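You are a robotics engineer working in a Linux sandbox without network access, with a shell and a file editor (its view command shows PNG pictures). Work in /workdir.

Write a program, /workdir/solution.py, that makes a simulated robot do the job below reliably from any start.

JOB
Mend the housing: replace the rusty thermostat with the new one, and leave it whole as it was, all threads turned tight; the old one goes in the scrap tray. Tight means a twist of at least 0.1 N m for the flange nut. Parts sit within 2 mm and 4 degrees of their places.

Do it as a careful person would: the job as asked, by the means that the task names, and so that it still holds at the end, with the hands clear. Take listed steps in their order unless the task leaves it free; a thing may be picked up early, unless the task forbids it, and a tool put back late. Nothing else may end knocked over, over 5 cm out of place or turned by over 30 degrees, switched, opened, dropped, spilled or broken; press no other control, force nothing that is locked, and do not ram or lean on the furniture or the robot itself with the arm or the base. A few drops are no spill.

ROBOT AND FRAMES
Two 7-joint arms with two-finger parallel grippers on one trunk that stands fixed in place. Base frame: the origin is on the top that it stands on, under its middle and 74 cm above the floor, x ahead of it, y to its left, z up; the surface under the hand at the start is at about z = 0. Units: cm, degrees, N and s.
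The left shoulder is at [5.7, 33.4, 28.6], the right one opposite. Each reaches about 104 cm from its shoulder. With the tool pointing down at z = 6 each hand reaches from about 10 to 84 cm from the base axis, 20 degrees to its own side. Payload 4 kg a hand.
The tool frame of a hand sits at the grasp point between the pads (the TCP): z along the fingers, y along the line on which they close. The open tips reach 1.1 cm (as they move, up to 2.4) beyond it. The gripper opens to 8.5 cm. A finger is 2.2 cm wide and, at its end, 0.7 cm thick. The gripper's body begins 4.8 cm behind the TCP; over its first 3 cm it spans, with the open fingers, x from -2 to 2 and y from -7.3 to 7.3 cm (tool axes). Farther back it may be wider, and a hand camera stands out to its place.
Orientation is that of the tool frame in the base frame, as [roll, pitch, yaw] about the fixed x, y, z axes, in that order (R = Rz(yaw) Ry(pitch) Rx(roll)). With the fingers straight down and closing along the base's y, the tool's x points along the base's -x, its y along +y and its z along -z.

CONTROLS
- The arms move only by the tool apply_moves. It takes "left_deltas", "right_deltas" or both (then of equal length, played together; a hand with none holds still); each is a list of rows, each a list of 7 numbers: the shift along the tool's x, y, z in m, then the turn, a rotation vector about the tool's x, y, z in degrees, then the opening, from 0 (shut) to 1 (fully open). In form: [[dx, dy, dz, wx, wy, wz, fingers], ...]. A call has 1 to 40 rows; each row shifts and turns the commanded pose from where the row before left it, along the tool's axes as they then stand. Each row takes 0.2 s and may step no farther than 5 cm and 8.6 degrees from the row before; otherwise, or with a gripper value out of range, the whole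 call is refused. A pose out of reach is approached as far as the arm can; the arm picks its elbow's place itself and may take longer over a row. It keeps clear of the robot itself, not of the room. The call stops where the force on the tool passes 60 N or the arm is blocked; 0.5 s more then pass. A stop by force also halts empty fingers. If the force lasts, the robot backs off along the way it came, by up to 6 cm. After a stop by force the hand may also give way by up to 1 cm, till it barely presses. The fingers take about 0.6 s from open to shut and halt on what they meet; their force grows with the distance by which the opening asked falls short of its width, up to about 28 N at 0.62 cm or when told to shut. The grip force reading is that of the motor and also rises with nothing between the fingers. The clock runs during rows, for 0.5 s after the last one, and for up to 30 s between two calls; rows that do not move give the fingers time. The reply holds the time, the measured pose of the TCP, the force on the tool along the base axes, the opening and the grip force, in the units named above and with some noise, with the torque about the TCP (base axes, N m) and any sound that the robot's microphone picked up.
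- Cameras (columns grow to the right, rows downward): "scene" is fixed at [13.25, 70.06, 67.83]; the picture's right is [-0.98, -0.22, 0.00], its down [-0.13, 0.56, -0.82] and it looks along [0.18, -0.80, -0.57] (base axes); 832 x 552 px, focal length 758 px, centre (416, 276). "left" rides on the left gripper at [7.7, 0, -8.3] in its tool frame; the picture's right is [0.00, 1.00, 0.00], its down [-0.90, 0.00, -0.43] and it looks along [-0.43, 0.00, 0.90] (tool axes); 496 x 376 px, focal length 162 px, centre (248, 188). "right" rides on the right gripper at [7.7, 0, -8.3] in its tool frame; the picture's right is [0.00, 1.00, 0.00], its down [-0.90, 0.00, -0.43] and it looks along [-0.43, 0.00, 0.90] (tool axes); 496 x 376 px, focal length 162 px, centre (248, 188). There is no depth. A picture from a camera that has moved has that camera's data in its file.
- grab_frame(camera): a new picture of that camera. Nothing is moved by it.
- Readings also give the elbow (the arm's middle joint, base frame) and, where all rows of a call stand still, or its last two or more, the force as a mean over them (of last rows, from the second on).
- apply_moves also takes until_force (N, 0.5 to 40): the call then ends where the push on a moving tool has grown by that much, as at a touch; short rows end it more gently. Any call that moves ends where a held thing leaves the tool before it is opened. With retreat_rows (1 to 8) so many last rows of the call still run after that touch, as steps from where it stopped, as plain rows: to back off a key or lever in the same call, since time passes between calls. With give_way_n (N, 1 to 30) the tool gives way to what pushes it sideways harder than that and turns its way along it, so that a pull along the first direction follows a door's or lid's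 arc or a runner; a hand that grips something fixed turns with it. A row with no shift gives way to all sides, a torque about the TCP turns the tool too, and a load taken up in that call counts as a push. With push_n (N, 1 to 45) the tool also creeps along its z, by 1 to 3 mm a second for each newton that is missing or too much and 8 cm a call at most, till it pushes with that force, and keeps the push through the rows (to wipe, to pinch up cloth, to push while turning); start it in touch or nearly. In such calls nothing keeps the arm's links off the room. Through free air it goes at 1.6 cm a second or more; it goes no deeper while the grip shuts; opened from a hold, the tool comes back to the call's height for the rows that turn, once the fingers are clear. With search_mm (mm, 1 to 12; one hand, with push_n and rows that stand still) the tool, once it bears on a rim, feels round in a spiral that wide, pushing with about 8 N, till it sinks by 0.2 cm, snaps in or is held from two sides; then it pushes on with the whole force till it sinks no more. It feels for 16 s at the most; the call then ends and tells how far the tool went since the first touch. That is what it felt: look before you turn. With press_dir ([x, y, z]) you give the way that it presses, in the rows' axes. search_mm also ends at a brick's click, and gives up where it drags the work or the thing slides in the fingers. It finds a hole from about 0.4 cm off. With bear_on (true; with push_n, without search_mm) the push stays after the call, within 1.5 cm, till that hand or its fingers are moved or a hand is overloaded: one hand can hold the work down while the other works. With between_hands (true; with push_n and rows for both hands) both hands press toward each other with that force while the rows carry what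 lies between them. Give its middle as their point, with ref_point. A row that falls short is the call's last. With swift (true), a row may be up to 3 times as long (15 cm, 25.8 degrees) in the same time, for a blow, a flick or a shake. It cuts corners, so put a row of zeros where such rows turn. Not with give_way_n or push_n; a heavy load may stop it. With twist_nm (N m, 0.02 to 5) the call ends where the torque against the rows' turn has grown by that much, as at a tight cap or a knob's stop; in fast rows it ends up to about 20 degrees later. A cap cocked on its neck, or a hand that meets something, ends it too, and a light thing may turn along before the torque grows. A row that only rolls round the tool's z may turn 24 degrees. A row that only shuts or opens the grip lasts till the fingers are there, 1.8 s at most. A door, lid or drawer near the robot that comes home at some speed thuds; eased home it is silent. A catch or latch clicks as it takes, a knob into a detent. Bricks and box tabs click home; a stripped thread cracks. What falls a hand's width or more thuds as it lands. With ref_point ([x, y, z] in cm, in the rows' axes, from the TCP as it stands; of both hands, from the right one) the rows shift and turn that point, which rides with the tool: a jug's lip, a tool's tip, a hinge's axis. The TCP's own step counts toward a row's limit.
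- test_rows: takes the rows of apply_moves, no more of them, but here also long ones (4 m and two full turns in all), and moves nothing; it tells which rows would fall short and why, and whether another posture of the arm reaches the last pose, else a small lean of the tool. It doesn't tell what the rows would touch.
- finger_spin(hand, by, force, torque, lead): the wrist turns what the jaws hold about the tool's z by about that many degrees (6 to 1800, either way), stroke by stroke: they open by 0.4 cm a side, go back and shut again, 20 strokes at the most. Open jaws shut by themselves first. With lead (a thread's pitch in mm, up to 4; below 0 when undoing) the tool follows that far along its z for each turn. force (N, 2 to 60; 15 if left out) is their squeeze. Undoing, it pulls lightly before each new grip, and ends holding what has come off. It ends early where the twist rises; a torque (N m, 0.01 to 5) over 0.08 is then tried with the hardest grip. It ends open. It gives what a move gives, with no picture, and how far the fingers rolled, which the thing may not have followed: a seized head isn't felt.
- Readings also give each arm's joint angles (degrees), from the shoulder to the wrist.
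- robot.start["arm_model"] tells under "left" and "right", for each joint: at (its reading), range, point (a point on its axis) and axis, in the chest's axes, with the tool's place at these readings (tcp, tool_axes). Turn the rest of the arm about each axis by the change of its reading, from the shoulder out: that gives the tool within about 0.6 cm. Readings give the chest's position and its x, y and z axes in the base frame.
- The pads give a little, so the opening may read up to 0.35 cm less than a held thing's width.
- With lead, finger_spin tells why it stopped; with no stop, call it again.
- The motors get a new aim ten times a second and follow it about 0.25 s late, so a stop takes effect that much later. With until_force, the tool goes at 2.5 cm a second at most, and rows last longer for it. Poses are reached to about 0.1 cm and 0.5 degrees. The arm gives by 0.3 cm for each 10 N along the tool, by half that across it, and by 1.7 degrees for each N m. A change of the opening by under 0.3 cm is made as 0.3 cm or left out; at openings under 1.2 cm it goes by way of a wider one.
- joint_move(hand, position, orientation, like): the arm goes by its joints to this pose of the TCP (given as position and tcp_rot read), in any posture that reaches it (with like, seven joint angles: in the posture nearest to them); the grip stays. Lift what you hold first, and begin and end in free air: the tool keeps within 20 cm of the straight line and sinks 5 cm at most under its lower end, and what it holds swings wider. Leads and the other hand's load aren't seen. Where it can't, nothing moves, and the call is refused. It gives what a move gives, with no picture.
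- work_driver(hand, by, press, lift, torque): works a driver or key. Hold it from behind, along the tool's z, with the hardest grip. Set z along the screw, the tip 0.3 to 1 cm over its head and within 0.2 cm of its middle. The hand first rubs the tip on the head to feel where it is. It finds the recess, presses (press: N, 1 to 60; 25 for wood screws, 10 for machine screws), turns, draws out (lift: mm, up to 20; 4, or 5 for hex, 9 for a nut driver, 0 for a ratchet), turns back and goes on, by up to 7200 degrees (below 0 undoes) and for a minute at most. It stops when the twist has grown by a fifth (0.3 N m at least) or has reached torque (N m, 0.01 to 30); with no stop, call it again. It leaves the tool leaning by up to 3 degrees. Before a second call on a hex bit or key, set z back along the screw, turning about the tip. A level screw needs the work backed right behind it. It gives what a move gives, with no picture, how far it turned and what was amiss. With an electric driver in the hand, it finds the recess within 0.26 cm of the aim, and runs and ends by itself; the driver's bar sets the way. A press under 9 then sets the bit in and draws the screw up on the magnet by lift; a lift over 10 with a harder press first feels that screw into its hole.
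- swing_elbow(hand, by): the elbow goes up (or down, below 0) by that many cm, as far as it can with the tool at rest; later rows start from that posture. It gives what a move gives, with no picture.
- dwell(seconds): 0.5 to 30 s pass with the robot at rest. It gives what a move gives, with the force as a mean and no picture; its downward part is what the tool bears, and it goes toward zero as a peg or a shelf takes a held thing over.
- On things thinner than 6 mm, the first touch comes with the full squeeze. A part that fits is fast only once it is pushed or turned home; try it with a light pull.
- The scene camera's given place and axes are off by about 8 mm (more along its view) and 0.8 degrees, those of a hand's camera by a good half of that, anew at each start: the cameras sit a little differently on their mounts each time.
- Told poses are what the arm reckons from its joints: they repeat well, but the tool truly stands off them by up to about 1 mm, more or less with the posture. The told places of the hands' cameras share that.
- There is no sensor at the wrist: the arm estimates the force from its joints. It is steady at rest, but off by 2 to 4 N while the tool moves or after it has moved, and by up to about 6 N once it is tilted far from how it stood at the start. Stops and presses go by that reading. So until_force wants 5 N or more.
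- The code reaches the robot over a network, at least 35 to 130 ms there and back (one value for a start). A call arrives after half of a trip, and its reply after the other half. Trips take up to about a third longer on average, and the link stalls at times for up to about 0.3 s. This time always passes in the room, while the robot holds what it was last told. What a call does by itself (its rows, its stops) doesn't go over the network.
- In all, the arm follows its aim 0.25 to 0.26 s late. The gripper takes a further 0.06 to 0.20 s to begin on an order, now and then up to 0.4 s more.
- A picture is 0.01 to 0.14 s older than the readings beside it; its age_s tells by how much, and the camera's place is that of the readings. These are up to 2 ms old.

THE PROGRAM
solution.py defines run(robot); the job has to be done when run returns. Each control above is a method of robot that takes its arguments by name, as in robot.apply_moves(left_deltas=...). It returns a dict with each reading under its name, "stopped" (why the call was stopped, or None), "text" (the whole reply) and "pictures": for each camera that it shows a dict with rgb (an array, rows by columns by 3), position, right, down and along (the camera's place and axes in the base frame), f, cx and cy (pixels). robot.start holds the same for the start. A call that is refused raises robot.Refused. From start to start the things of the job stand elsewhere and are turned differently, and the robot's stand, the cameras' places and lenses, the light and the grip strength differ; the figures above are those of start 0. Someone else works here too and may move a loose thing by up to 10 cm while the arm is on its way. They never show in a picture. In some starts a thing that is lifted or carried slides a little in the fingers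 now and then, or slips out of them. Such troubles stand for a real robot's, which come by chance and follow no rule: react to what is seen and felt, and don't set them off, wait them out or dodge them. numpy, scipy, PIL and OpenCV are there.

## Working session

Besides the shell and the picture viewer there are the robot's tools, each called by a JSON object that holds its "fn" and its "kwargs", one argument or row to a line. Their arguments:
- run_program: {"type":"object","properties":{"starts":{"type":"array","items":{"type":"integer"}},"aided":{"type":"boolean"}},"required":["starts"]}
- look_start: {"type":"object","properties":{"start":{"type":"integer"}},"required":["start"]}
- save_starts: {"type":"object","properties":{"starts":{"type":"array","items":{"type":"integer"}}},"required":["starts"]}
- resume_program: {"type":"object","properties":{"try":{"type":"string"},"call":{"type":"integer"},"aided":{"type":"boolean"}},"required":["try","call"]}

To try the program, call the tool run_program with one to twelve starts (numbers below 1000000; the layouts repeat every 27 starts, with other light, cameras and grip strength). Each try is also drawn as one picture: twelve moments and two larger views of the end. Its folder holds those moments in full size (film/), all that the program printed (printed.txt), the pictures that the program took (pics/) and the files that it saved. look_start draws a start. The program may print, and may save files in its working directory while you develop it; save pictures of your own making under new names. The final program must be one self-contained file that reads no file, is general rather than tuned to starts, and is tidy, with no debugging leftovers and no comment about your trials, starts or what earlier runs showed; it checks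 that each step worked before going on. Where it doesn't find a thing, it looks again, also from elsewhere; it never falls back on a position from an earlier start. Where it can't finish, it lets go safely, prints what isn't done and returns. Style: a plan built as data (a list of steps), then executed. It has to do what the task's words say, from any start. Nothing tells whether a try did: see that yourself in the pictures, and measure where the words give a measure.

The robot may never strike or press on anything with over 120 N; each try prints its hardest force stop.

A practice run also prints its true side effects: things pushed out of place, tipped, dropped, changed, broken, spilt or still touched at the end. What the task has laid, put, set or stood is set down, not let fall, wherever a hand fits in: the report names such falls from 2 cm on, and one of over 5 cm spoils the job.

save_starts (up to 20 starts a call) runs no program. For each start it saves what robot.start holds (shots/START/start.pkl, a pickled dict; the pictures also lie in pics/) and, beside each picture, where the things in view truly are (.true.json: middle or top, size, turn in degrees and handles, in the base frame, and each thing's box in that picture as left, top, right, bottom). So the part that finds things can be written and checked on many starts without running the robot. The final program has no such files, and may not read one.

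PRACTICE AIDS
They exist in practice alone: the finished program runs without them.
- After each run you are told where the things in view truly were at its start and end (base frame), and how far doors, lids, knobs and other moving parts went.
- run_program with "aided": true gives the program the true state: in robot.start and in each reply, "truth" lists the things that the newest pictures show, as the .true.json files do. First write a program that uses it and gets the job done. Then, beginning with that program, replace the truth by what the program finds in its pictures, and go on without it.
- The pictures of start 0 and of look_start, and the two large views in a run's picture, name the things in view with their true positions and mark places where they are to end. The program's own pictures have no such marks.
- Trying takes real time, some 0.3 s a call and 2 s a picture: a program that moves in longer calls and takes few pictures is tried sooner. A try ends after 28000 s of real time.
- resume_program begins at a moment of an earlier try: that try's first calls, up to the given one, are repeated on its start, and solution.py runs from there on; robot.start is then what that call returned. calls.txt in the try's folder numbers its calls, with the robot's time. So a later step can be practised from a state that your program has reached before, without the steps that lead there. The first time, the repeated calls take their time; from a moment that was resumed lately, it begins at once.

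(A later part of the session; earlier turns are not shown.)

```bash
cd /workdir && wc -l src/*.py && cat src/a_base.py src/b_vision.py
```

```text
   96 src/a_base.py
  196 src/b_vision.py
  178 src/c_parts.py
  143 src/c_sight.py
  163 src/d_arm.py
  296 src/e_bench.py
  401 src/f_job.py
 1473 total
"""Change the thermostat of a coolant housing. Lengths are in cm, angles in degrees."""

from contextlib import suppress
from dataclasses import dataclass, field, replace
from functools import lru_cache, partial
from itertools import product

import cv2
import numpy as np
from scipy.ndimage import maximum_filter1d
from scipy.optimize import least_squares
from scipy.spatial import ConvexHull, cKDTree
from scipy.spatial.transform import Rotation


class Trouble(Exception):
    """A step went wrong in a way that another attempt may mend."""


# ---------------------------------------------------------------- geometry

def wrap(angle, period=360.0):
    return (angle + period / 2) % period - period / 2


def turned(vector):
    return cv2.Rodrigues(np.radians(np.asarray(vector, float)))[0]


def turn_of(rotation):
    return Rotation.from_matrix(rotation).as_rotvec(degrees=True)


def pose(place=(0, 0, 0), turn=(0, 0, 0)):
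    """A 4 x 4 pose from a place and a rotation vector or matrix."""
    result = np.eye(4)
    result[:3, :3] = turn if np.ndim(turn) == 2 else turned(turn)
    result[:3, 3] = place
    return result


def standing(place, yaw=0.0):
    return pose(place, (0, 0, yaw))


def pointing_down(place, yaw=0.0):
    """A tool pose with the fingers down; at yaw 0 the camera is on the side of -x."""
    return standing(place, yaw) @ pose(turn=(0, 180, 0))


def shifted(frame, by):
    return pose(by) @ frame


def raised(frame, by):
    return shifted(frame, (0, 0, by))


def placed(frame, points):
    return np.asarray(points, float) @ np.swapaxes(frame[..., :3, :3], -1, -2) + (
        frame[..., None, :3, 3] if frame.ndim > 2 else frame[:3, 3])


def yaw_of(frame):
    return np.degrees(np.arctan2(-frame[0, 1], frame[1, 1]))


def tilt_of(frame):
    return np.degrees(np.arccos(np.clip(frame[..., 2, 2], -1, 1)))


def aligned(axis):
    """A rotation matrix that takes z to this axis."""
    return Rotation.align_vectors([axis], [(0, 0, 1)])[0].as_matrix()


def backed(tool, by):
    return tool @ pose((0, 0, -by))


def apart(first, second):
    """The distance and the angle between two poses."""
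    return (np.linalg.norm(first[:3, 3] - second[:3, 3]),
            np.linalg.norm(turn_of(first[:3, :3].T @ second[:3, :3])))


def between(start, end, count):
    """Evenly spaced poses after `start`, up to `end`."""
    shift, turn = end[:3, 3] - start[:3, 3], turn_of(start[:3, :3].T @ end[:3, :3])
    return [pose(start[:3, 3] + share * shift, start[:3, :3] @ turned(share * turn))
            for share in np.linspace(0, 1, count + 1)[1:]]


def ring(radius, centre, count=16):
    angle = np.linspace(0, 2 * np.pi, count, endpoint=False)
    return np.c_[np.cos(angle), np.sin(angle), 0 * angle] * radius + centre


# ---------------------------------------------------------------- pictures

def ramp(values, zero, one):
    return np.clip((values - zero) / (one - zero), 0, 1)


class View:
    """A picture of a hand camera, in channels that are zero on the bare wooden top."""

    def __init__(self, picture, tool, width, mount):
        axes = np.array([picture["right"], picture["down"], picture["along"]]).T
        self.told = pose(picture["position"], Rotation.from_matrix(axes).as_matrix())
        self.focal = picture["f"]
        self.centre = np.array([picture["cx"], picture["cy"]]) - 0.5
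        self.tool, self.width = tool, width
        rgb = np.asarray(picture["rgb"], np.float32)
        logs = np.log(cv2.GaussianBlur(rgb, (0, 0), 0.7) + 8)
        red, yellow = logs[..., 0] - logs[..., 1], logs[..., 1] - logs[..., 2]
        light = np.log(rgb.mean(axis=2) + 8)
        wood = (abs(red - 0.27) < 0.14) & (abs(yellow - 0.36) < 0.14) & (light > 3.9)
        if not wood.any():
            wood[:] = True
        red, yellow, light = (c - np.median(c[wood]) for c in (red, yellow, light))
        foreign = ramp(np.hypot(red, yellow), 0.07, 0.2)
        rust = ramp(np.hypot(red - 0.18, yellow + 0.14), 0.15, 0.08) * ramp(light, -0.1, -0.3)
        self.channels = {
            "redness": red, "yellowness": yellow, "light": light,
            "foreign": foreign, "wood": 1 - foreign,
            "red": ramp(red - yellow, 0.15, 0.4) * ramp(red, 0.0, 0.1),
            "green": ramp(-red, 0.35, 0.6),
            "grey": ramp(np.hypot(red + 0.18, yellow + 0.24), 0.24, 0.1),
            "black": ramp(light, -0.7, -1.3), "rust": rust,
            "rubber": ramp(light, -0.6, -0.9) * foreign * ramp(red, 0.05, -0.05),
            "brass": ramp(yellow - red, 0.08, 0.22) * ramp(red, -0.4, -0.3)}
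        self.remount(mount)
        self.channels["seen"] = self.outside_fingers(light.shape)

    def remount(self, mount):
        self.camera = self.told @ pose(mount[:3], mount[3:])

    def depth(self, points):
        return (points - self.camera[:3, 3]) @ self.camera[:3, 2]

    def pixels(self, points):
        local = (points - self.camera[:3, 3]) @ self.camera[:3, :3]
        return local[..., :2] / np.maximum(local[..., 2:], 0.5) * self.focal + self.centre

    def outline(self, corners):
        """The pixels of the corners of a convex body, cut off where it passes the camera."""
        depth = self.depth(corners) - 1
        front, back = depth > 0, depth <= 0
        share = depth[front, None] / (depth[front, None] - depth[back])
        cuts = corners[front, None] + share[..., None] * (corners[back] - corners[front, None])
        return self.pixels(np.r_[corners[front], cuts.reshape(-1, 3)])

    def outside_fingers(self, shape):
        pad, tip = self.width / 2, fingertip(self.width) - 0.2
        outline = [(0, -4.8), (0.73 * pad - 0.1, -4.2), (0.73 * pad - 0.1, 0.75 * tip - 2), (pad - 0.15, tip),
                   (pad + 0.8, tip), (pad + 0.8, tip - 0.8), (pad + 1.4, tip - 0.9), (pad + 1.45, tip - 3.6),
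                   (pad + 3.3, tip - 4.1), (6.2 + 0.3 * pad, -6), (9, -8.2), (0, -8.2)]
        seen = np.ones(shape, np.float32)
        for side in (1, -1):
            corners = self.pixels(placed(self.tool, [(1.1, side * y, z) for y, z in outline]))
            cv2.fillPoly(seen, [np.round(corners).astype(np.int32)], 0)
        return seen

    def sample(self, points, *names):
        """The named channels at an array (rows, columns, 3) of points."""
        at = self.pixels(points).astype(np.float32)
        return [cv2.remap(self.channels[name], at, None, cv2.INTER_LINEAR) for name in names]


@dataclass
class Edge:
    """A line on a part across which a channel falls by about `step` along the normals."""
    channel: str
    step: float
    points: np.ndarray
    normals: np.ndarray
    reach: float = 0.15
    weight: float = 1.0
    signed: bool = True

    def shown(self, views, poses, slack):
        across = self.normals * np.clip(slack, min(0.15, self.reach), self.reach)
        points = placed(poses, np.r_[self.points - across, self.points + across])
        total, share = 0.0, 0.0
        for view in views:
            (inner, outer), (seen_in, seen_out) = (
                np.hsplit(values, 2) for values in view.sample(points, self.channel, "seen"))
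            seen = seen_in * seen_out
            fall = (np.tanh((inner - outer) / self.step) * seen).mean(axis=1)
            total += fall if self.signed else abs(fall)
            share += 0.85 * seen.mean(axis=1) + 0.15
        return total / share


@dataclass
class Patch:
    """Points of a part that show one colour in all views, or, if they can be hidden, in some."""
    channel: str
    points: np.ndarray
    weight: float = 1.0
    hideable: bool = False

    def shown(self, views, poses, slack):
        points = placed(poses, self.points)
        values, seen = np.swapaxes([view.sample(points, self.channel, "seen") for view in views], 0, 1)
        if self.hideable:
            return (values * seen).max(axis=0).mean(axis=1)
        return ((values * seen).sum(axis=0) / (0.9 * seen + 0.1).sum(axis=0)).mean(axis=1)


def round_edge(channel, step, radius, centre, count=24, **options):
    return Edge(channel, step, ring(radius, centre, count), ring(1, 0, count), **options)


def straight_edge(channel, step, start, end, normal, count=6, **options):
    points = np.linspace(start, end, 2 * count + 1)[1::2]
    return Edge(channel, step, points, np.tile(np.array(normal, float), (count, 1)), **options)


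def border(low, high, z, count=5):
    """Points along the sides of a level rectangle."""
    corners = [(low[0], low[1], z), (high[0], low[1], z), (high[0], high[1], z), (low[0], high[1], z)]
    return np.concatenate([np.linspace(corners[i - 1], corners[i], count, endpoint=False) for i in range(4)])


def agreement(looks, views, poses, slack=0.0):
    """How well these edges and patches show in the views, up to 1, for each pose of an array."""
    total = sum(look.weight * look.shown(views, poses, slack) for look in looks)
    return total / sum(look.weight for look in looks)


def varied(frame, changes, pivot):
    """The pose with each change: a shift, and a turn about the pivot that it carries, both in base axes."""
    poses = np.tile(frame @ pose(pivot), (len(changes), 1, 1))
    poses[:, :3, 3] += changes[:, :3]
    poses[:, :3, :3] = Rotation.from_rotvec(changes[:, 3:], degrees=True).as_matrix() @ frame[:3, :3]
    return poses @ pose(np.negative(pivot))


def best_of(scored):
    return max(scored, key=lambda item: item[-1])


def climb(score, frame, spread, rounds=14, count=160, pivot=(0, 0, 0)):
    """The best pose near `frame` and its score, by drawing poses from an ever narrower cloud."""
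    random = np.random.default_rng(0)
    spread = np.array(spread, float)
    mean, cover = np.zeros(6), np.eye(6)
    for _ in range(rounds):
        draws = random.multivariate_normal(mean, cover, count, method="eigh")
        slack = 1.5 * (spread * np.sqrt(cover.diagonal()))[:3].max()
        best = draws[np.argsort(-score(varied(frame, draws * spread, pivot), slack))[:max(count // 10, 10)]]
        mean, cover = best.mean(axis=0), 0.2 * cover + 0.8 * (best - mean).T @ (best - mean) / len(best)
    found = varied(frame, (mean * spread)[None], pivot)
    return found[0], score(found, 0.0)[0]


def fit(looks, views, frame, spread):
    """The pose near `frame` where the looks show best, and its score."""
    score = partial(agreement, looks, views)
    return best_of(climb(score, frame, np.multiply(spread, scale)) for scale in (1, 0.25))


def search(looks, views, places, yaws, spacing):
    """The best upright pose among the given places and yaws, and its score."""
    places = places.reshape(-1, 3)
    poses = np.tile([standing((0, 0, 0), yaw) for yaw in yaws], (len(places), 1, 1))
    poses[:, :3, 3] = np.repeat(places, len(yaws), axis=0)
    scores = np.concatenate([agreement(looks, views, poses[at:at + 8000], spacing)
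                             for at in range(0, len(poses), 8000)])
    spread = (spacing / 2, spacing / 2, 0, 0, 0, (yaws[1] - yaws[0]) / 2)
    found = []
    for _ in range(4):
        best = poses[scores.argmax()]
        found.append(fit(looks, views, best, spread))
        scores[np.linalg.norm(poses[:, :3, 3] - best[:3, 3], axis=1) < 3 * spacing] = -1
    return best_of(found)


def lattice(low, high, spacing, z=0.0):
    x, y = np.meshgrid(*(np.arange(a, b + spacing / 2, spacing) for a, b in zip(low, high)), indexing="ij")
    return np.dstack([x, y, np.full(x.shape, z)])


def around(place, reach, spacing):
    return lattice(place[:2] - reach, place[:2] + reach, spacing, place[2])


def fingertip(width):
    """How far the fingertips reach beyond the TCP at this opening."""
    return 2.45 - 1.4 * (max(width, 0) / 8.5) ** 2.3
```

```bash
cd /workdir && cat src/c_parts.py src/c_sight.py
```

```text
# ---------------------------------------------------------------- the parts

def block(low, high):
    return np.array(list(product(*zip(low, high))), float)


def cone(start, end, radius, end_radius=None):
    circle = ring(1, 0) @ aligned(np.subtract(end, start)).T
    return np.r_[radius * circle + start, (end_radius or radius) * circle + end]


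def post(low, high, radius, top_radius=None, x=0.0, y=0.0):
    return cone((x, y, low), (x, y, high), radius, top_radius)


def skin(corners, spacing):
    """Points on and just under the surface of the convex body with these corners."""
    spans = [np.linspace(a, b, int(np.ceil((b - a) / spacing)) + 1) for a, b in zip(corners.min(0), corners.max(0))]
    points = np.stack(np.meshgrid(*spans), axis=-1).reshape(-1, 3)
    planes = np.unique(ConvexHull(corners).equations.round(4), axis=0)
    outside = (points @ planes[:, :3].T + planes[:, 3]).max(axis=1)
    return np.r_[corners, points[(outside < 0.01) & (outside > -spacing)]]


def dark_ring(radius, centre, normal, count=6):
    """Points round a centre, each with the way that it faces."""
    return np.c_[ring(radius, 0, count) @ aligned(normal).T + centre, np.tile(normal, (count, 1))]


def rim(channel, step, corners, count=6, **options):
    """The sides of a level polygon whose corners run anticlockwise."""
    sides = [straight_edge(channel, step, start, end, np.cross(end - start, (0, 0, 1)) / np.linalg.norm(end - start), count)
             for start, end in zip(corners, np.roll(corners, -1, axis=0))]
    return Edge(channel, step, np.concatenate([side.points for side in sides]),
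                np.concatenate([side.normals for side in sides]), **options)


@dataclass(eq=False)
class Kind:
    """A kind of thing, in a frame at the middle of its foot."""
    pieces: dict                                    # convex bodies, by their colour
    looks: list = field(default_factory=list)       # what shows when it stands upright
    least: float = 0.6                              # the agreement of these looks that counts as seen
    turn_looks: list = field(default_factory=list)  # what shows the turn of a round part
    home_looks: list = field(default_factory=list)  # what shows when it sits in the housing
    period: float = 360.0                           # the turn after which it looks the same
    marks: np.ndarray = None                        # dark points, with the ways that they face
    grip_height: float = 0.0                        # the TCP's height and the width for a grip from above
    grip_width: float = 0.0
    play: float = 0.0                               # how much wider the fingers open to take it
    handles: tuple = ()                             # centre, axis and width of round stretches to hold it by

    def __post_init__(self):
        self.bodies = [piece for pieces in self.pieces.values() for piece in pieces]
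        self.corners = np.concatenate(self.bodies)
        self.solid = np.concatenate([skin(body, 0.2 if np.ptp(body) < 25 else 0.4) for body in self.bodies])
        self.middle = 0.43 * (self.corners.min(axis=0) + self.corners.max(axis=0))
        self.radius = np.linalg.norm(self.corners - self.middle, axis=1).max()

    def rests(self):
        """The turns in which it can lie on a level top, grouped by their tilt; upside down is told by touch."""
        planes, groups = ConvexHull(self.corners).equations, {}
        feet = self.middle - planes[:, :3] * (planes @ np.r_[self.middle, 1])[:, None]
        overhang = (feet @ planes[:, :3].T + planes[:, 3]).max(axis=1)
        for down in planes[(overhang < 0.01 * self.radius) & (planes[:, 2] < 0.99), :3]:
            turn = aligned(-down).T
            group = groups.setdefault(round(tilt_of(turn) / 22.5), [])
            if all(turn[2] @ other[2] < 0.95 for other in group):
                group.append(turn)
        return groups.values()


STUD_Y, STUD_TOP, NECK_TOP, BOSS_HEIGHT, SEAT_Z, TRAY_FLOOR = 4.8, 10.7, 7.5, 2.4, 4.7, 0.4
NUT_HEIGHT, NUT_FLANGE = 1.1, 1.7
STUDS = (STUD_Y, -STUD_Y)
BOLTS = [(x, y, 0.55) for x in (5.88, -4.87) for y in (8.87, -8.87)]
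ARCH = [(-1.9, 3.0), (-0.6, 4.6), (0.6, 4.6), (1.9, 3.0)]
EASEL = np.array([(x, y, z) for y in (-21.2, 21.2) for x, z in ((-9.65, 0), (5, 26.5), (9.65, 0))])
CAGE, SEAL, DISC = post(0, 2.45, 1.6), post(2.45, 2.8, 2.7), post(2.45, 2.8, 2.4)
BRIDGE = np.array([(x, y, z) for x, z in ARCH for y in (0.6, -0.6)])


def flange(low, high):
    return np.concatenate([post(low, high, 3.0), *(post(low, high, 1.1, y=y) for y in STUDS)])


TRUNK = Kind({"any": [post(0, 50, 5, x=6, y=33), post(0, 50, 5, x=6, y=-33), post(0, 50, 5)]})

LEAFLET = Kind(
    pieces={"any": [1.04 * EASEL]},
    looks=[Patch("foreign", EASEL[0] + border((0.03, 0.02), (0.6, 0.98), 0, 8)[:, :2] @ (EASEL[[1, 3]] - EASEL[0])),
           straight_edge("foreign", 0.7, EASEL[0], EASEL[3], (-1, 0, 0), 16, reach=2.0),
           *(straight_edge("foreign", 0.7, EASEL[at], EASEL[at + 1], (0, side, 0), 8, reach=2.0, weight=0.5)
             for at, side in ((0, -1), (3, 1)))],
    least=0.3)

HOUSING = Kind(
    pieces={"red": [block((-6, -10, 0), (7, 10, 0.5))],
            "grey": [block((-3.75, -7.3, 0.5), (4.7, 7.3, 4)), post(4, NECK_TOP, 3.45), flange(4, NECK_TOP),
                     *(post(NECK_TOP, STUD_TOP, 0.4, y=y) for y in STUDS),
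                     cone((0.85, -7.3, 2.3), (0.85, -11.9, 2.3), 1.0)],
            "any": [cone((0, 7.3, 2.3), (0, 11.3, 2.3), 1.2)]},
    looks=[Patch("red", border((-5.4, -9.4), (6.4, 9.4), 0.4), hideable=True),
           Patch("wood", border((-7, -11), (8, 11), 0), 0.5, hideable=True),
           Patch("grey", np.r_[border((-3, -6.5), (4, 6.5), 3, 4), np.linspace((0, 0, 8), (0, 0, 14), 3),
                               np.linspace((-1, 0, 14), (-5, 0, 14), 4)]),
           Patch("green", ring(0.3, (0, 10.6, 2.3), 4), 0.5, hideable=True)])

TRAY = Kind(
    pieces={"red": [block((-7, -5.5, 0), (7, 5.5, TRAY_FLOOR)),
                    *(block((-7, side * 5.1, 0), (7, side * 5.5, 3)) for side in (1, -1)),
                    *(block((side * 6.6, -5.5, 0), (side * 7, 5.5, 3)) for side in (1, -1))]},
    looks=[Patch("red", border((-6.5, -5), (6.5, 5), 1.5)), Patch("foreign", border((-4, -3), (4, 3), 0.5, 3), 0.5),
           Patch("wood", border((-7.6, -6.1), (7.6, 6.1), 1.5), hideable=True),
           rim("redness", 0.3, border((-7, -5.5), (7, 5.5), 3, 1), reach=1.0)],
    least=0.55, period=180)

NUT_EDGE = round_edge("brass", 0.7, 0.75, (0, 0, 0.55), 12, reach=0.6)
NUT = Kind(
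    pieces={"brass": [post(0, 0.2, NUT_FLANGE / 2), post(0.2, NUT_HEIGHT, 0.7)]},
    looks=[NUT_EDGE, Patch("brass", ring(0.35, (0, 0, 0.55), 6), 0.5),
           round_edge("light", -0.8, 0.38, (0, 0, NUT_HEIGHT), 16)],
    least=0.45, home_looks=[NUT_EDGE], period=60,
    turn_looks=[rim("redness", -0.08, ring(0.75, (0, 0, NUT_HEIGHT), 6), 4, reach=0.08)],
    marks=np.r_[dark_ring(0.2, (0, 0, NUT_HEIGHT), (0, 0, 1)), dark_ring(0.2, (0, 0, 0), (0, 0, -1))],
    grip_height=2.75, grip_width=1.28, play=1.3,
    handles=[((0, 0, 0.5), (0, 0, 1), NUT_FLANGE), ((0, 0, 1.05), (0, 0, 1), 1.4)])

PIPE_EDGES = [straight_edge("grey", 0.7, (-1.5, side * 1.5, 6.5), (-5.5, side * 1.5, 6.5), (0, side, 0),
                            reach=0.8, weight=0.25) for side in (1, -1)]
OUTLET = Kind(
    pieces={"grey": [post(0, 0.6, 3.45), flange(0, 0.6), post(0.6, 2, 2.8), post(2, 4, 2.8, 1.5),
                     np.r_[post(4, 5.2, 1.5), cone((-0.4, 0, 6.1), (-0.5, 0, 6.2), 1.5),
                           cone((-1.3, 0, 6.5), (-1.4, 0, 6.5), 1.5)],
                     cone((-1.3, 0, 6.5), (-5.85, 0, 6.5), 1.5, 1.6),
                     *(post(0, BOSS_HEIGHT, 1.1, y=y) for y in STUDS)]},
    looks=[Patch("grey", np.r_[ring(2.2, (0, 0, 2), 8), np.linspace((0, -5, 1.5), (0, 5, 1.5), 6),
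                               np.linspace((-1, 0, 6.5), (-5.3, 0, 6.5), 6)]),
           *PIPE_EDGES, *(round_edge("light", -0.6, 0.45, (0, y, BOSS_HEIGHT), 16, weight=0.75) for y in STUDS)],
    least=0.75, home_looks=PIPE_EDGES,
    marks=np.concatenate([dark_ring(0.8, (-5.85, 0, 6.5), (-1, 0, 0)),
                          *(dark_ring(0.2, (0, y, z), (0, 0, up), 3) for y in STUDS for z, up in ((0, -1), (BOSS_HEIGHT, 1)))]),
    grip_height=6.7, grip_width=3.0, play=2.1,
    handles=[((-2.5, 0, 6.5), (1, 0, 0), 3.1), ((0, 0, 5.2), (0, 0, 1), 3.1)])

SEAL_EDGES = [round_edge("light", 0.6, 2.39, (0, 0, 2.8), 32),
              round_edge("light", -0.6, 2.68, (0, 0, 2.7), 32, weight=0.5)]
THERMOSTAT = Kind(
    pieces={"brass": [CAGE], "rubber": [SEAL], "grey": [BRIDGE, DISC]},
    looks=[*SEAL_EDGES, round_edge("foreign", 0.7, 2.7, (0, 0, 2.7), 16, reach=0.7)],
    least=0.45, home_looks=SEAL_EDGES,
    turn_looks=[*(straight_edge("light", 0.12, (a[0], side * 0.6, a[1]), (b[0], side * 0.6, b[1]), (0, side, 0),
                                signed=False) for side in (1, -1) for a, b in zip(ARCH, ARCH[1:])),
                *(straight_edge("light", 0.12, (side * 0.6, -0.6, 4.6), (side * 0.6, 0.6, 4.6), (side, 0, 0),
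                                signed=False) for side in (1, -1))],
    period=180,
    marks=np.r_[dark_ring(2.55, (0, 0, 2.8), (0, 0, 1), 16), dark_ring(2.55, (0, 0, 2.45), (0, 0, -1), 16),
                np.c_[ring(2.65, (0, 0, 2.6)), ring(1, 0)]],
    grip_height=5.6, grip_width=1.2, play=1.8, handles=[((0, 0, 2.6), (0, 0, 1), 5.4), ((0, 0, 1), (0, 0, 1), 3.2)])

RUST_EDGE = round_edge("rust", 0.7, 2.39, (0, 0, 2.8), 32, reach=0.7)
RUSTY = replace(
    THERMOSTAT, pieces={"rust": [CAGE, BRIDGE, DISC], "rubber": [SEAL]}, home_looks=[RUST_EDGE],
    looks=[RUST_EDGE, round_edge("light", -0.4, 2.68, (0, 0, 2.7), 32, weight=0.5),
           Patch("rust", np.r_[ring(1.8, (0, 0, 2.8), 12), ring(0.4, (0, 0, 3.5), 4)], 0.5)])


@dataclass(eq=False)
class Thing:
    """A thing on the bench; `home` is its pose in the housing, and `fitted` says that it sits there or is a fixture."""
    name: str
    kind: Kind
    home: np.ndarray = None
    fitted: bool = False
    pose: np.ndarray = None
    known: bool = False


# ---------------------------------------------------------------- parts in pictures

def alike(kind, frame, period=None):
    """The poses that a part can't tell from this one."""
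    return [frame @ pose(turn=(0, 0, yaw)) for yaw in np.arange(0, 360, period or kind.period)]


def refit(kind, views, frame, shift, rise=0.0):
    """The exact pose of an upright part near `frame`, and its score."""
    found, score = fit(kind.looks, views, frame, (shift, shift, rise, 0, 0, 0 if kind.turn_looks else 8 * shift))
    if kind.turn_looks:
        poses = found @ np.array([pose(turn=(0, 0, yaw)) for yaw in np.arange(-kind.period / 2, kind.period / 2, 2)])
        found = poses[agreement(kind.turn_looks, views, poses).argmax()]
    return found, score


def silhouette(outlines, shape):
    """A mask of convex bodies, each given by the pixels of its corners."""
    mask = np.zeros(shape, np.uint8)
    for corners in filter(len, outlines):
        cv2.fillConvexPoly(mask, cv2.convexHull(np.int32(16 * corners)), 1, shift=4)
    return mask


def signs(view, kind, others):
    """How much each pixel speaks for (1) or against (-1) a part of this kind, given the other things."""
    def covered(*colours):
        outlines = [view.outline(placed(other.pose, body)) for other in others
                    for colour in colours or other.kind.pieces for body in other.kind.pieces.get(colour, ())]
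        return cv2.dilate(silhouette(outlines, wood.shape), np.ones((5, 5), np.uint8))

    wood = view.channels["wood"]
    sign = np.max([view.channels[colour] * (1 - covered(colour, "any")) for colour in kind.pieces], axis=0)
    return np.float32((sign - (1 - sign) * np.where(covered(), 0.15, 0.2 + 0.8 * wood)) * view.channels["seen"])


def is_gone(view, thing, others):
    """Whether the view shows bare wood over much of the outline that a thing would have."""
    if view.sample(placed(thing.pose, [[thing.kind.middle]]), "seen")[0] < 1:
        return False
    sign = signs(view, thing.kind, others)
    mask = silhouette([view.outline(placed(thing.pose, body)) for body in thing.kind.bodies], sign.shape)
    inside = sign[cv2.erode(mask, np.ones((5, 5), np.uint8)) > 0]
    return (inside < -0.7).sum() > 0.25 * len(inside) + 20


def blob_scores(kind, views, others, places):
    """How clearly each place of a lattice shows a blob of a part's colours and size that no other thing explains."""
    scores, sights = 0.0, 0.5
    for view in views:
        view.channels["signs"] = signs(view, kind, others)
        core, halo = (np.array([view.sample(places + offset, "signs", "seen")
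                                for offset in offsets * kind.radius @ view.camera[:3, :3].T])
                      for offsets in (np.r_[ring(0.2, 0, 3), ring(0.45, 0, 6)], ring(1.4, 0, 10)))
        sign, seen = core.mean(axis=0)
        scores += (sign - np.maximum(halo[:, 0], 0).mean(axis=0)) * seen
        sights += seen
    return scores / sights


class Likeness:
    """Scores the poses of a part near a place by its outline and its dark marks, up to about 1."""
    SIZE = 64

    def __init__(self, kind, views, others, place):
        self.kind, self.windows = kind, []
        scale = self.SIZE / (3.6 * kind.radius + 1)
        self.area = scale ** 2 * ConvexHull(kind.corners).area / 4
        for view in views:
            zoom = scale * view.depth(place) / view.focal
            corner = self.SIZE / 2 - zoom * view.pixels(place)
            window = cv2.warpAffine(signs(view, kind, others), np.c_[zoom * np.eye(2), corner], (self.SIZE,) * 2)
            self.windows.append((view, zoom, corner, window))

    def __call__(self, poses, slack=0.0):
        kind, total = self.kind, 0.0
        corners, ends = placed(poses, kind.corners), np.cumsum([len(body) for body in kind.bodies])[:-1]
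        marks, normals = placed(poses, kind.marks[:, :3]), kind.marks[:, 3:] @ np.swapaxes(poses[:, :3, :3], 1, 2)
        for view, zoom, corner, window in self.windows:
            bodies = np.split(view.pixels(corners) * zoom + corner, ends, axis=1)
            masks = np.array([silhouette(outlines, window.shape).ravel() for outlines in zip(*bodies)])
            toward = view.camera[:3, 3] - marks
            facing = ramp((normals * toward).sum(axis=2) / np.linalg.norm(toward, axis=2), 0, 0.6)
            black, seen = view.sample(marks, "black", "seen")
            total += masks @ window.ravel() / self.area + (facing * seen * (black - 0.3)).mean(axis=1)
        return total / len(self.windows)


def match_shape(kind, views, others, place):
    """The resting pose of a part with its middle near `place` that explains the views best, and its score."""
    score = Likeness(kind, views, others, place)
    support, shift, found = place[2] - kind.middle[2], 0.1 + 0.15 * kind.radius, []
    spread = np.array((shift, shift, 0.1 if support < 1 else 0.4, 0, 0, 12))
    for turns in kind.rests():
        seeds = np.array([pose(spot, turned((0, 0, yaw)) @ turn) @ pose(-kind.middle) for turn in turns
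                          for yaw in range(0, 360, 20) for spot in [place, *ring(1.5 * shift, place, 6)]])
        seeds[:, 2, 3] += support - placed(seeds, kind.corners)[..., 2].min(axis=1)
        frame, _ = best_of(climb(score, seeds[at], spread, 6, 50, kind.middle) for at in np.argsort(-score(seeds))[:8])
        found.append(climb(score, frame, spread / 2, 8, 80, kind.middle))
    frame, value = best_of(found)
    if tilt_of(frame) > 1:
        return climb(score, frame, (shift / 4, shift / 4, shift / 4, 3, 3, 3), 8, 80, kind.middle)
    return raised(frame, support - frame[2, 3]) if support < 1 else frame, value


def dark_spot(view, channel, centre, inner, outer, reach):
    """The place, level with `centre`, where the channel is lowest against its surroundings."""
    for half, spacing in ((reach, 0.1), (0.12, 0.015)):
        places = around(centre, half, spacing).reshape(-1, 1, 3)
        (outside,), (inside,) = (view.sample(places + ring(radius, 0), channel) for radius in (outer, inner))
        contrast = np.tanh((outside - inside) / 0.5)
        scores = contrast.mean(axis=1) - 0.5 * contrast.std(axis=1)
        centre = places[scores.argmax(), 0]
    return centre, scores.max()


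def calibrate(views, housing):
    """The camera's mount and the housing's pose that put the bolts and studs where the views show them."""
    marks = [*((bolt, "redness", 0.4, 0.95, 0.4) for bolt in BOLTS),
             *(((0, y, STUD_TOP), "yellowness", 0.15, 0.55, 0.2) for y in STUDS)]

    def misses(unknowns):
        for view in views:
            view.remount(unknowns[:6])
        frame = standing((*unknowns[6:8], 0), unknowns[8])
        return np.r_[np.ravel([view.pixels(placed(frame, mark)) - pixel for view, mark, pixel in sightings]),
                     0.2 * unknowns[:6]]

    unknowns = np.r_[np.zeros(6), housing[:2, 3], yaw_of(housing)]
    for reach, scale in ((1.3, 1.5), (0.4, 0.4)):
        sightings = []
        for view, (mark, channel, inner, outer, least) in product(views, marks):
            place, score = dark_spot(view, channel, placed(housing, mark), inner, outer, reach)
            if score > least:
                sightings.append((view, mark, view.pixels(place)))
        unknowns = least_squares(misses, unknowns, loss="cauchy", f_scale=scale).x
        housing = standing((*unknowns[6:8], 0), unknowns[8])
        matched = (np.linalg.norm(misses(unknowns)[:-6].reshape(-1, 2), axis=1) < 1).sum()
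    if matched < 2 * len(views):
        raise Trouble("the bolts and studs of the housing don't show clearly")
    return unknowns[:6], housing
```

```bash
cd /workdir && cat src/d_arm.py
```

```text
# ---------------------------------------------------------------- the arms

FULL_WIDTH, ROW_TURN, MOST_ROWS, TOUCH, PITCH_MM = 8.5, 8.0, 40, 6.0, 1.25
EASY_JOINTS = np.array([(-140, 140), (-110, 110), (-90, 90), (28, 143), (-140, 140), (8, 112), (-165, 165)])


@lru_cache
def gripper_solid(width):
    """Points of the fingers, the palm, the camera and the wrist in the tool's frame."""
    pad, tip = width / 2, fingertip(width)
    finger = np.concatenate([skin(block((-1.1, pad, tip - 0.9), (1.1, pad + 0.75, tip)), 0.4),
                             skin(block((-1.1, pad, tip - 3.8), (1.1, pad + 1.3, tip - 0.9)), 0.6),
                             skin(block((-2, pad, -6), (2, pad + 3.1, tip - 4.1)), 1.0),
                             skin(block((-2, 0, -8), (2, 6 + 0.15 * width, -5.2)), 1.0)])
    return np.concatenate([finger, finger * (1, -1, 1), skin(block((3, -2.3, -11), (10.8, 2.3, -7.2)), 1.2),
                           skin(block((4, -4.5, -21), (8, 4.5, -16)), 2.0),
                           *(ring(5, (0, 0, z), 20) for z in np.arange(-36, -8, 2))])


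class Arm:
    """One arm: its readings, its reach and its moves."""

    def __init__(self, robot, side):
        self.robot, self.side, self.sign = robot, side, 1 if side == "left" else -1
        model = robot.start["arm_model"][side]
        points = np.array([*model["point"], model["tcp"]]) + robot.start["chest position"]
        self.shoulder = np.r_[points[0, :2], points[1, 2]]
        self.links = np.linalg.norm(np.diff(points[1::2], axis=0), axis=1)
        self.mount, self.trim = np.zeros(6), np.zeros(3)
        self.load, self.grip, self.unreached = None, None, []
        self.opening = FULL_WIDTH
        self.read(robot.start)

    @property
    def held(self):
        """The load's pose in the tool's frame."""
        return np.linalg.inv(self.grip.pose)

    def retrim(self, by):
        self.trim, self.tool, self.aim = self.trim + by, shifted(self.tool, by), shifted(self.aim, by)

    def order(self, control, **arguments):
        try:
            return control(**arguments)
        except self.robot.Refused as refusal:
            raise Trouble(f"the {self.side} arm refused a move: {refusal}") from refusal

    def read(self, reply, aim=None):
        """Take in a reply. The motors' aim is only nudged by the reading while the tool follows it closely."""
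        place, turn, self.joints, self.width = (
            reply[f"{self.side}_{name}"] for name in ("position", "tcp_rot", "joint angles", "gripper_width"))
        self.tool = pose(place + self.trim, Rotation.from_euler("xyz", turn, degrees=True).as_matrix())
        self.stopped = reply["stopped"] or ""
        followed = aim is not None and not self.stopped and np.less(apart(aim, self.tool), (0.4, 2)).all()
        self.aim = between(aim, self.tool, 4)[0] if followed else self.tool

    def look(self):
        picture = self.order(self.robot.grab_frame, camera=self.side)["pictures"][self.side]
        return View({**picture, "position": picture["position"] + self.trim}, self.tool, self.width, self.mount)

    def bearing(self, place):
        return np.degrees(np.arctan2(place[1] - self.shoulder[1], place[0] - self.shoulder[0]))

    def facing(self, place, yaw=0.0):
        """The tool pointing down, at this yaw from the middle of the wrist's range."""
        return pointing_down(place, self.bearing(place) + 180 + yaw)

    def posture(self, tool):
        """The joint angles that reach a tool pose with the elbow up."""
        upper, fore, hand = self.links
        wrist = tool[:3, 3] - hand * tool[:3, 2]
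        span, bearing = wrist - self.shoulder, self.bearing(wrist)
        elbow = np.arccos(np.clip((span @ span - upper ** 2 - fore ** 2) / (2 * upper * fore), -1, 1))
        rise = np.arctan2(np.hypot(*span[:2]), span[2]) - np.arctan2(fore * np.sin(elbow), upper + fore * np.cos(elbow))
        rest = (turned((0, 0, bearing)) @ turned((0, np.degrees(rise + elbow), 0))).T @ tool[:3, :3]
        swivel, bend, roll = np.degrees([np.arctan2(rest[1, 2], rest[0, 2]), np.arccos(np.clip(rest[2, 2], -1, 1)),
                                         np.arctan2(rest[2, 1], -rest[2, 0])])
        return np.array([-self.sign * bearing, np.degrees(rise), 0, np.degrees(elbow), self.sign * swivel, bend,
                         wrap(180 + self.sign * roll)])

    def strain(self, tool):
        """Near zero where the arm reaches a pose with ease, infinite where it doesn't reach it."""
        used = abs(self.posture(tool) - EASY_JOINTS.mean(axis=1)) / (np.ptp(EASY_JOINTS, axis=1) / 2)
        failures = sum(distance < 6 and angle < 25 for distance, angle in (apart(tool, u) for u in self.unreached))
        return np.inf if used.max() > 1 else 4 * (used ** 6).sum() + 10 * failures

    def drawn_in(self, tool):
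        """The pose, moved toward the arm's base as far as the arm's length demands."""
        upper, fore, hand = self.links
        span = tool[:3, 3] - hand * tool[:3, 2] - self.shoulder
        farthest = np.sqrt((0.98 * (upper + fore)) ** 2 - span[2] ** 2)
        return shifted(tool, span * (1, 1, 0) * min(farthest / np.hypot(*span[:2]) - 1, 0))

    def arc(self, end, stride, samples):
        """Poses round the arm's base from the tool to `end`, so many to a row, turning the way the wrist can."""
        start = self.aim
        bearing, radii = self.bearing(start[:3, 3]), [np.hypot(*(p[:2, 3] - self.shoulder[:2])) for p in (start, end)]
        sweep = self.bearing(end[:3, 3]) - bearing
        turn = start[:3, :3].T @ turned((0, 0, -sweep)) @ end[:3, :3]
        needed = self.sign * (self.posture(end)[6] - self.joints[6])
        roll = needed + wrap(np.degrees(np.arctan2(turn[1, 0] - turn[0, 1], turn[0, 0] + turn[1, 1])) - needed)
        lean = turn_of(turn @ turned((0, 0, -roll)))
        rows = max(1.1 * apart(start, end)[0] / stride, (abs(sweep - roll) + np.linalg.norm(lean)) / (ROW_TURN - 0.2), 1)
        poses = []
        for share in np.linspace(0, 1, int(np.ceil(rows)) * samples + 1):
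            place = turned((0, 0, bearing + share * sweep)) @ (np.interp(share, (0, 1), radii), 0, 0) + self.shoulder
            poses.append(pose((*place[:2], np.interp(share, (0, 1), (start[2, 3], end[2, 3]))),
                              turned((0, 0, share * sweep)) @ start[:3, :3] @ turned(share * lean)
                              @ turned((0, 0, share * roll))))
        return np.array(poses)

    def send(self, poses, stride, **options):
        """Play the rows that lead through the poses, till they end or are stopped."""
        while poses:
            steps = [self.aim]
            for target in poses:
                distance, angle = apart(steps[-1], target)
                steps += between(steps[-1], target, int(np.ceil(max(distance / stride, angle / ROW_TURN, 1))))
            steps, poses = steps[:MOST_ROWS + 1], steps[MOST_ROWS + 1:]
            changes = np.linalg.inv(steps[:-1]) @ steps[1:]
            rows = np.c_[changes[:, :3, 3] / 100, turn_of(changes[:, :3, :3]), [self.opening / FULL_WIDTH] * len(changes)]
            self.read(self.order(self.robot.apply_moves, **{f"{self.side}_deltas": rows.tolist()}, **options), steps[-1])
            if self.load and (self.width < 0.6 or "left the tool" in self.stopped):
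                self.lose_load()
            if self.stopped:
                return

    def lose_load(self):
        lost, self.load = self.load, None
        lost.pose, lost.known = self.tool @ self.held, False
        raise Trouble(f"the {lost.name} slipped out")

    def go(self, *poses, stride=4.8):
        self.send(poses, stride)
        if not self.stopped and apart(self.tool, poses[-1])[0] > 0.25:
            self.send(poses[-1:], stride)
        if np.greater(apart(self.tool, poses[-1]), (0.8, 4)).any():
            self.unreached.append(poses[-1])
            raise Trouble(f"the {self.side} hand didn't arrive: {self.stopped or 'out of reach'}")

    def feel(self, target, stride, force=TOUCH):
        """Move toward a pose till something resists; tells whether it did."""
        self.send([target], stride, until_force=force)
        return bool(self.stopped)

    def open_to(self, width):
        self.opening = min(width, FULL_WIDTH)
        self.send([self.aim] * 2, 1.0)

    def spin(self, by, **options):
        """Turn a nut stroke by stroke along its thread; tells how far the fingers rolled."""
        reply = self.order(self.robot.finger_spin, hand=self.side, by=by, lead=np.sign(by) * PITCH_MM, **options)
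        self.read(reply)
        self.opening = self.width
        return abs(reply["fingers rolled"])

    def straighten(self, target):
        """Go by the joints to a pose in free air, with the elbow up."""
        turn = Rotation.from_matrix(target[:3, :3]).as_euler("xyz", degrees=True)
        self.read(self.order(self.robot.joint_move, hand=self.side, position=(target[:3, 3] - self.trim).tolist(),
                             orientation=turn.tolist(), like=self.posture(target).tolist()))
```

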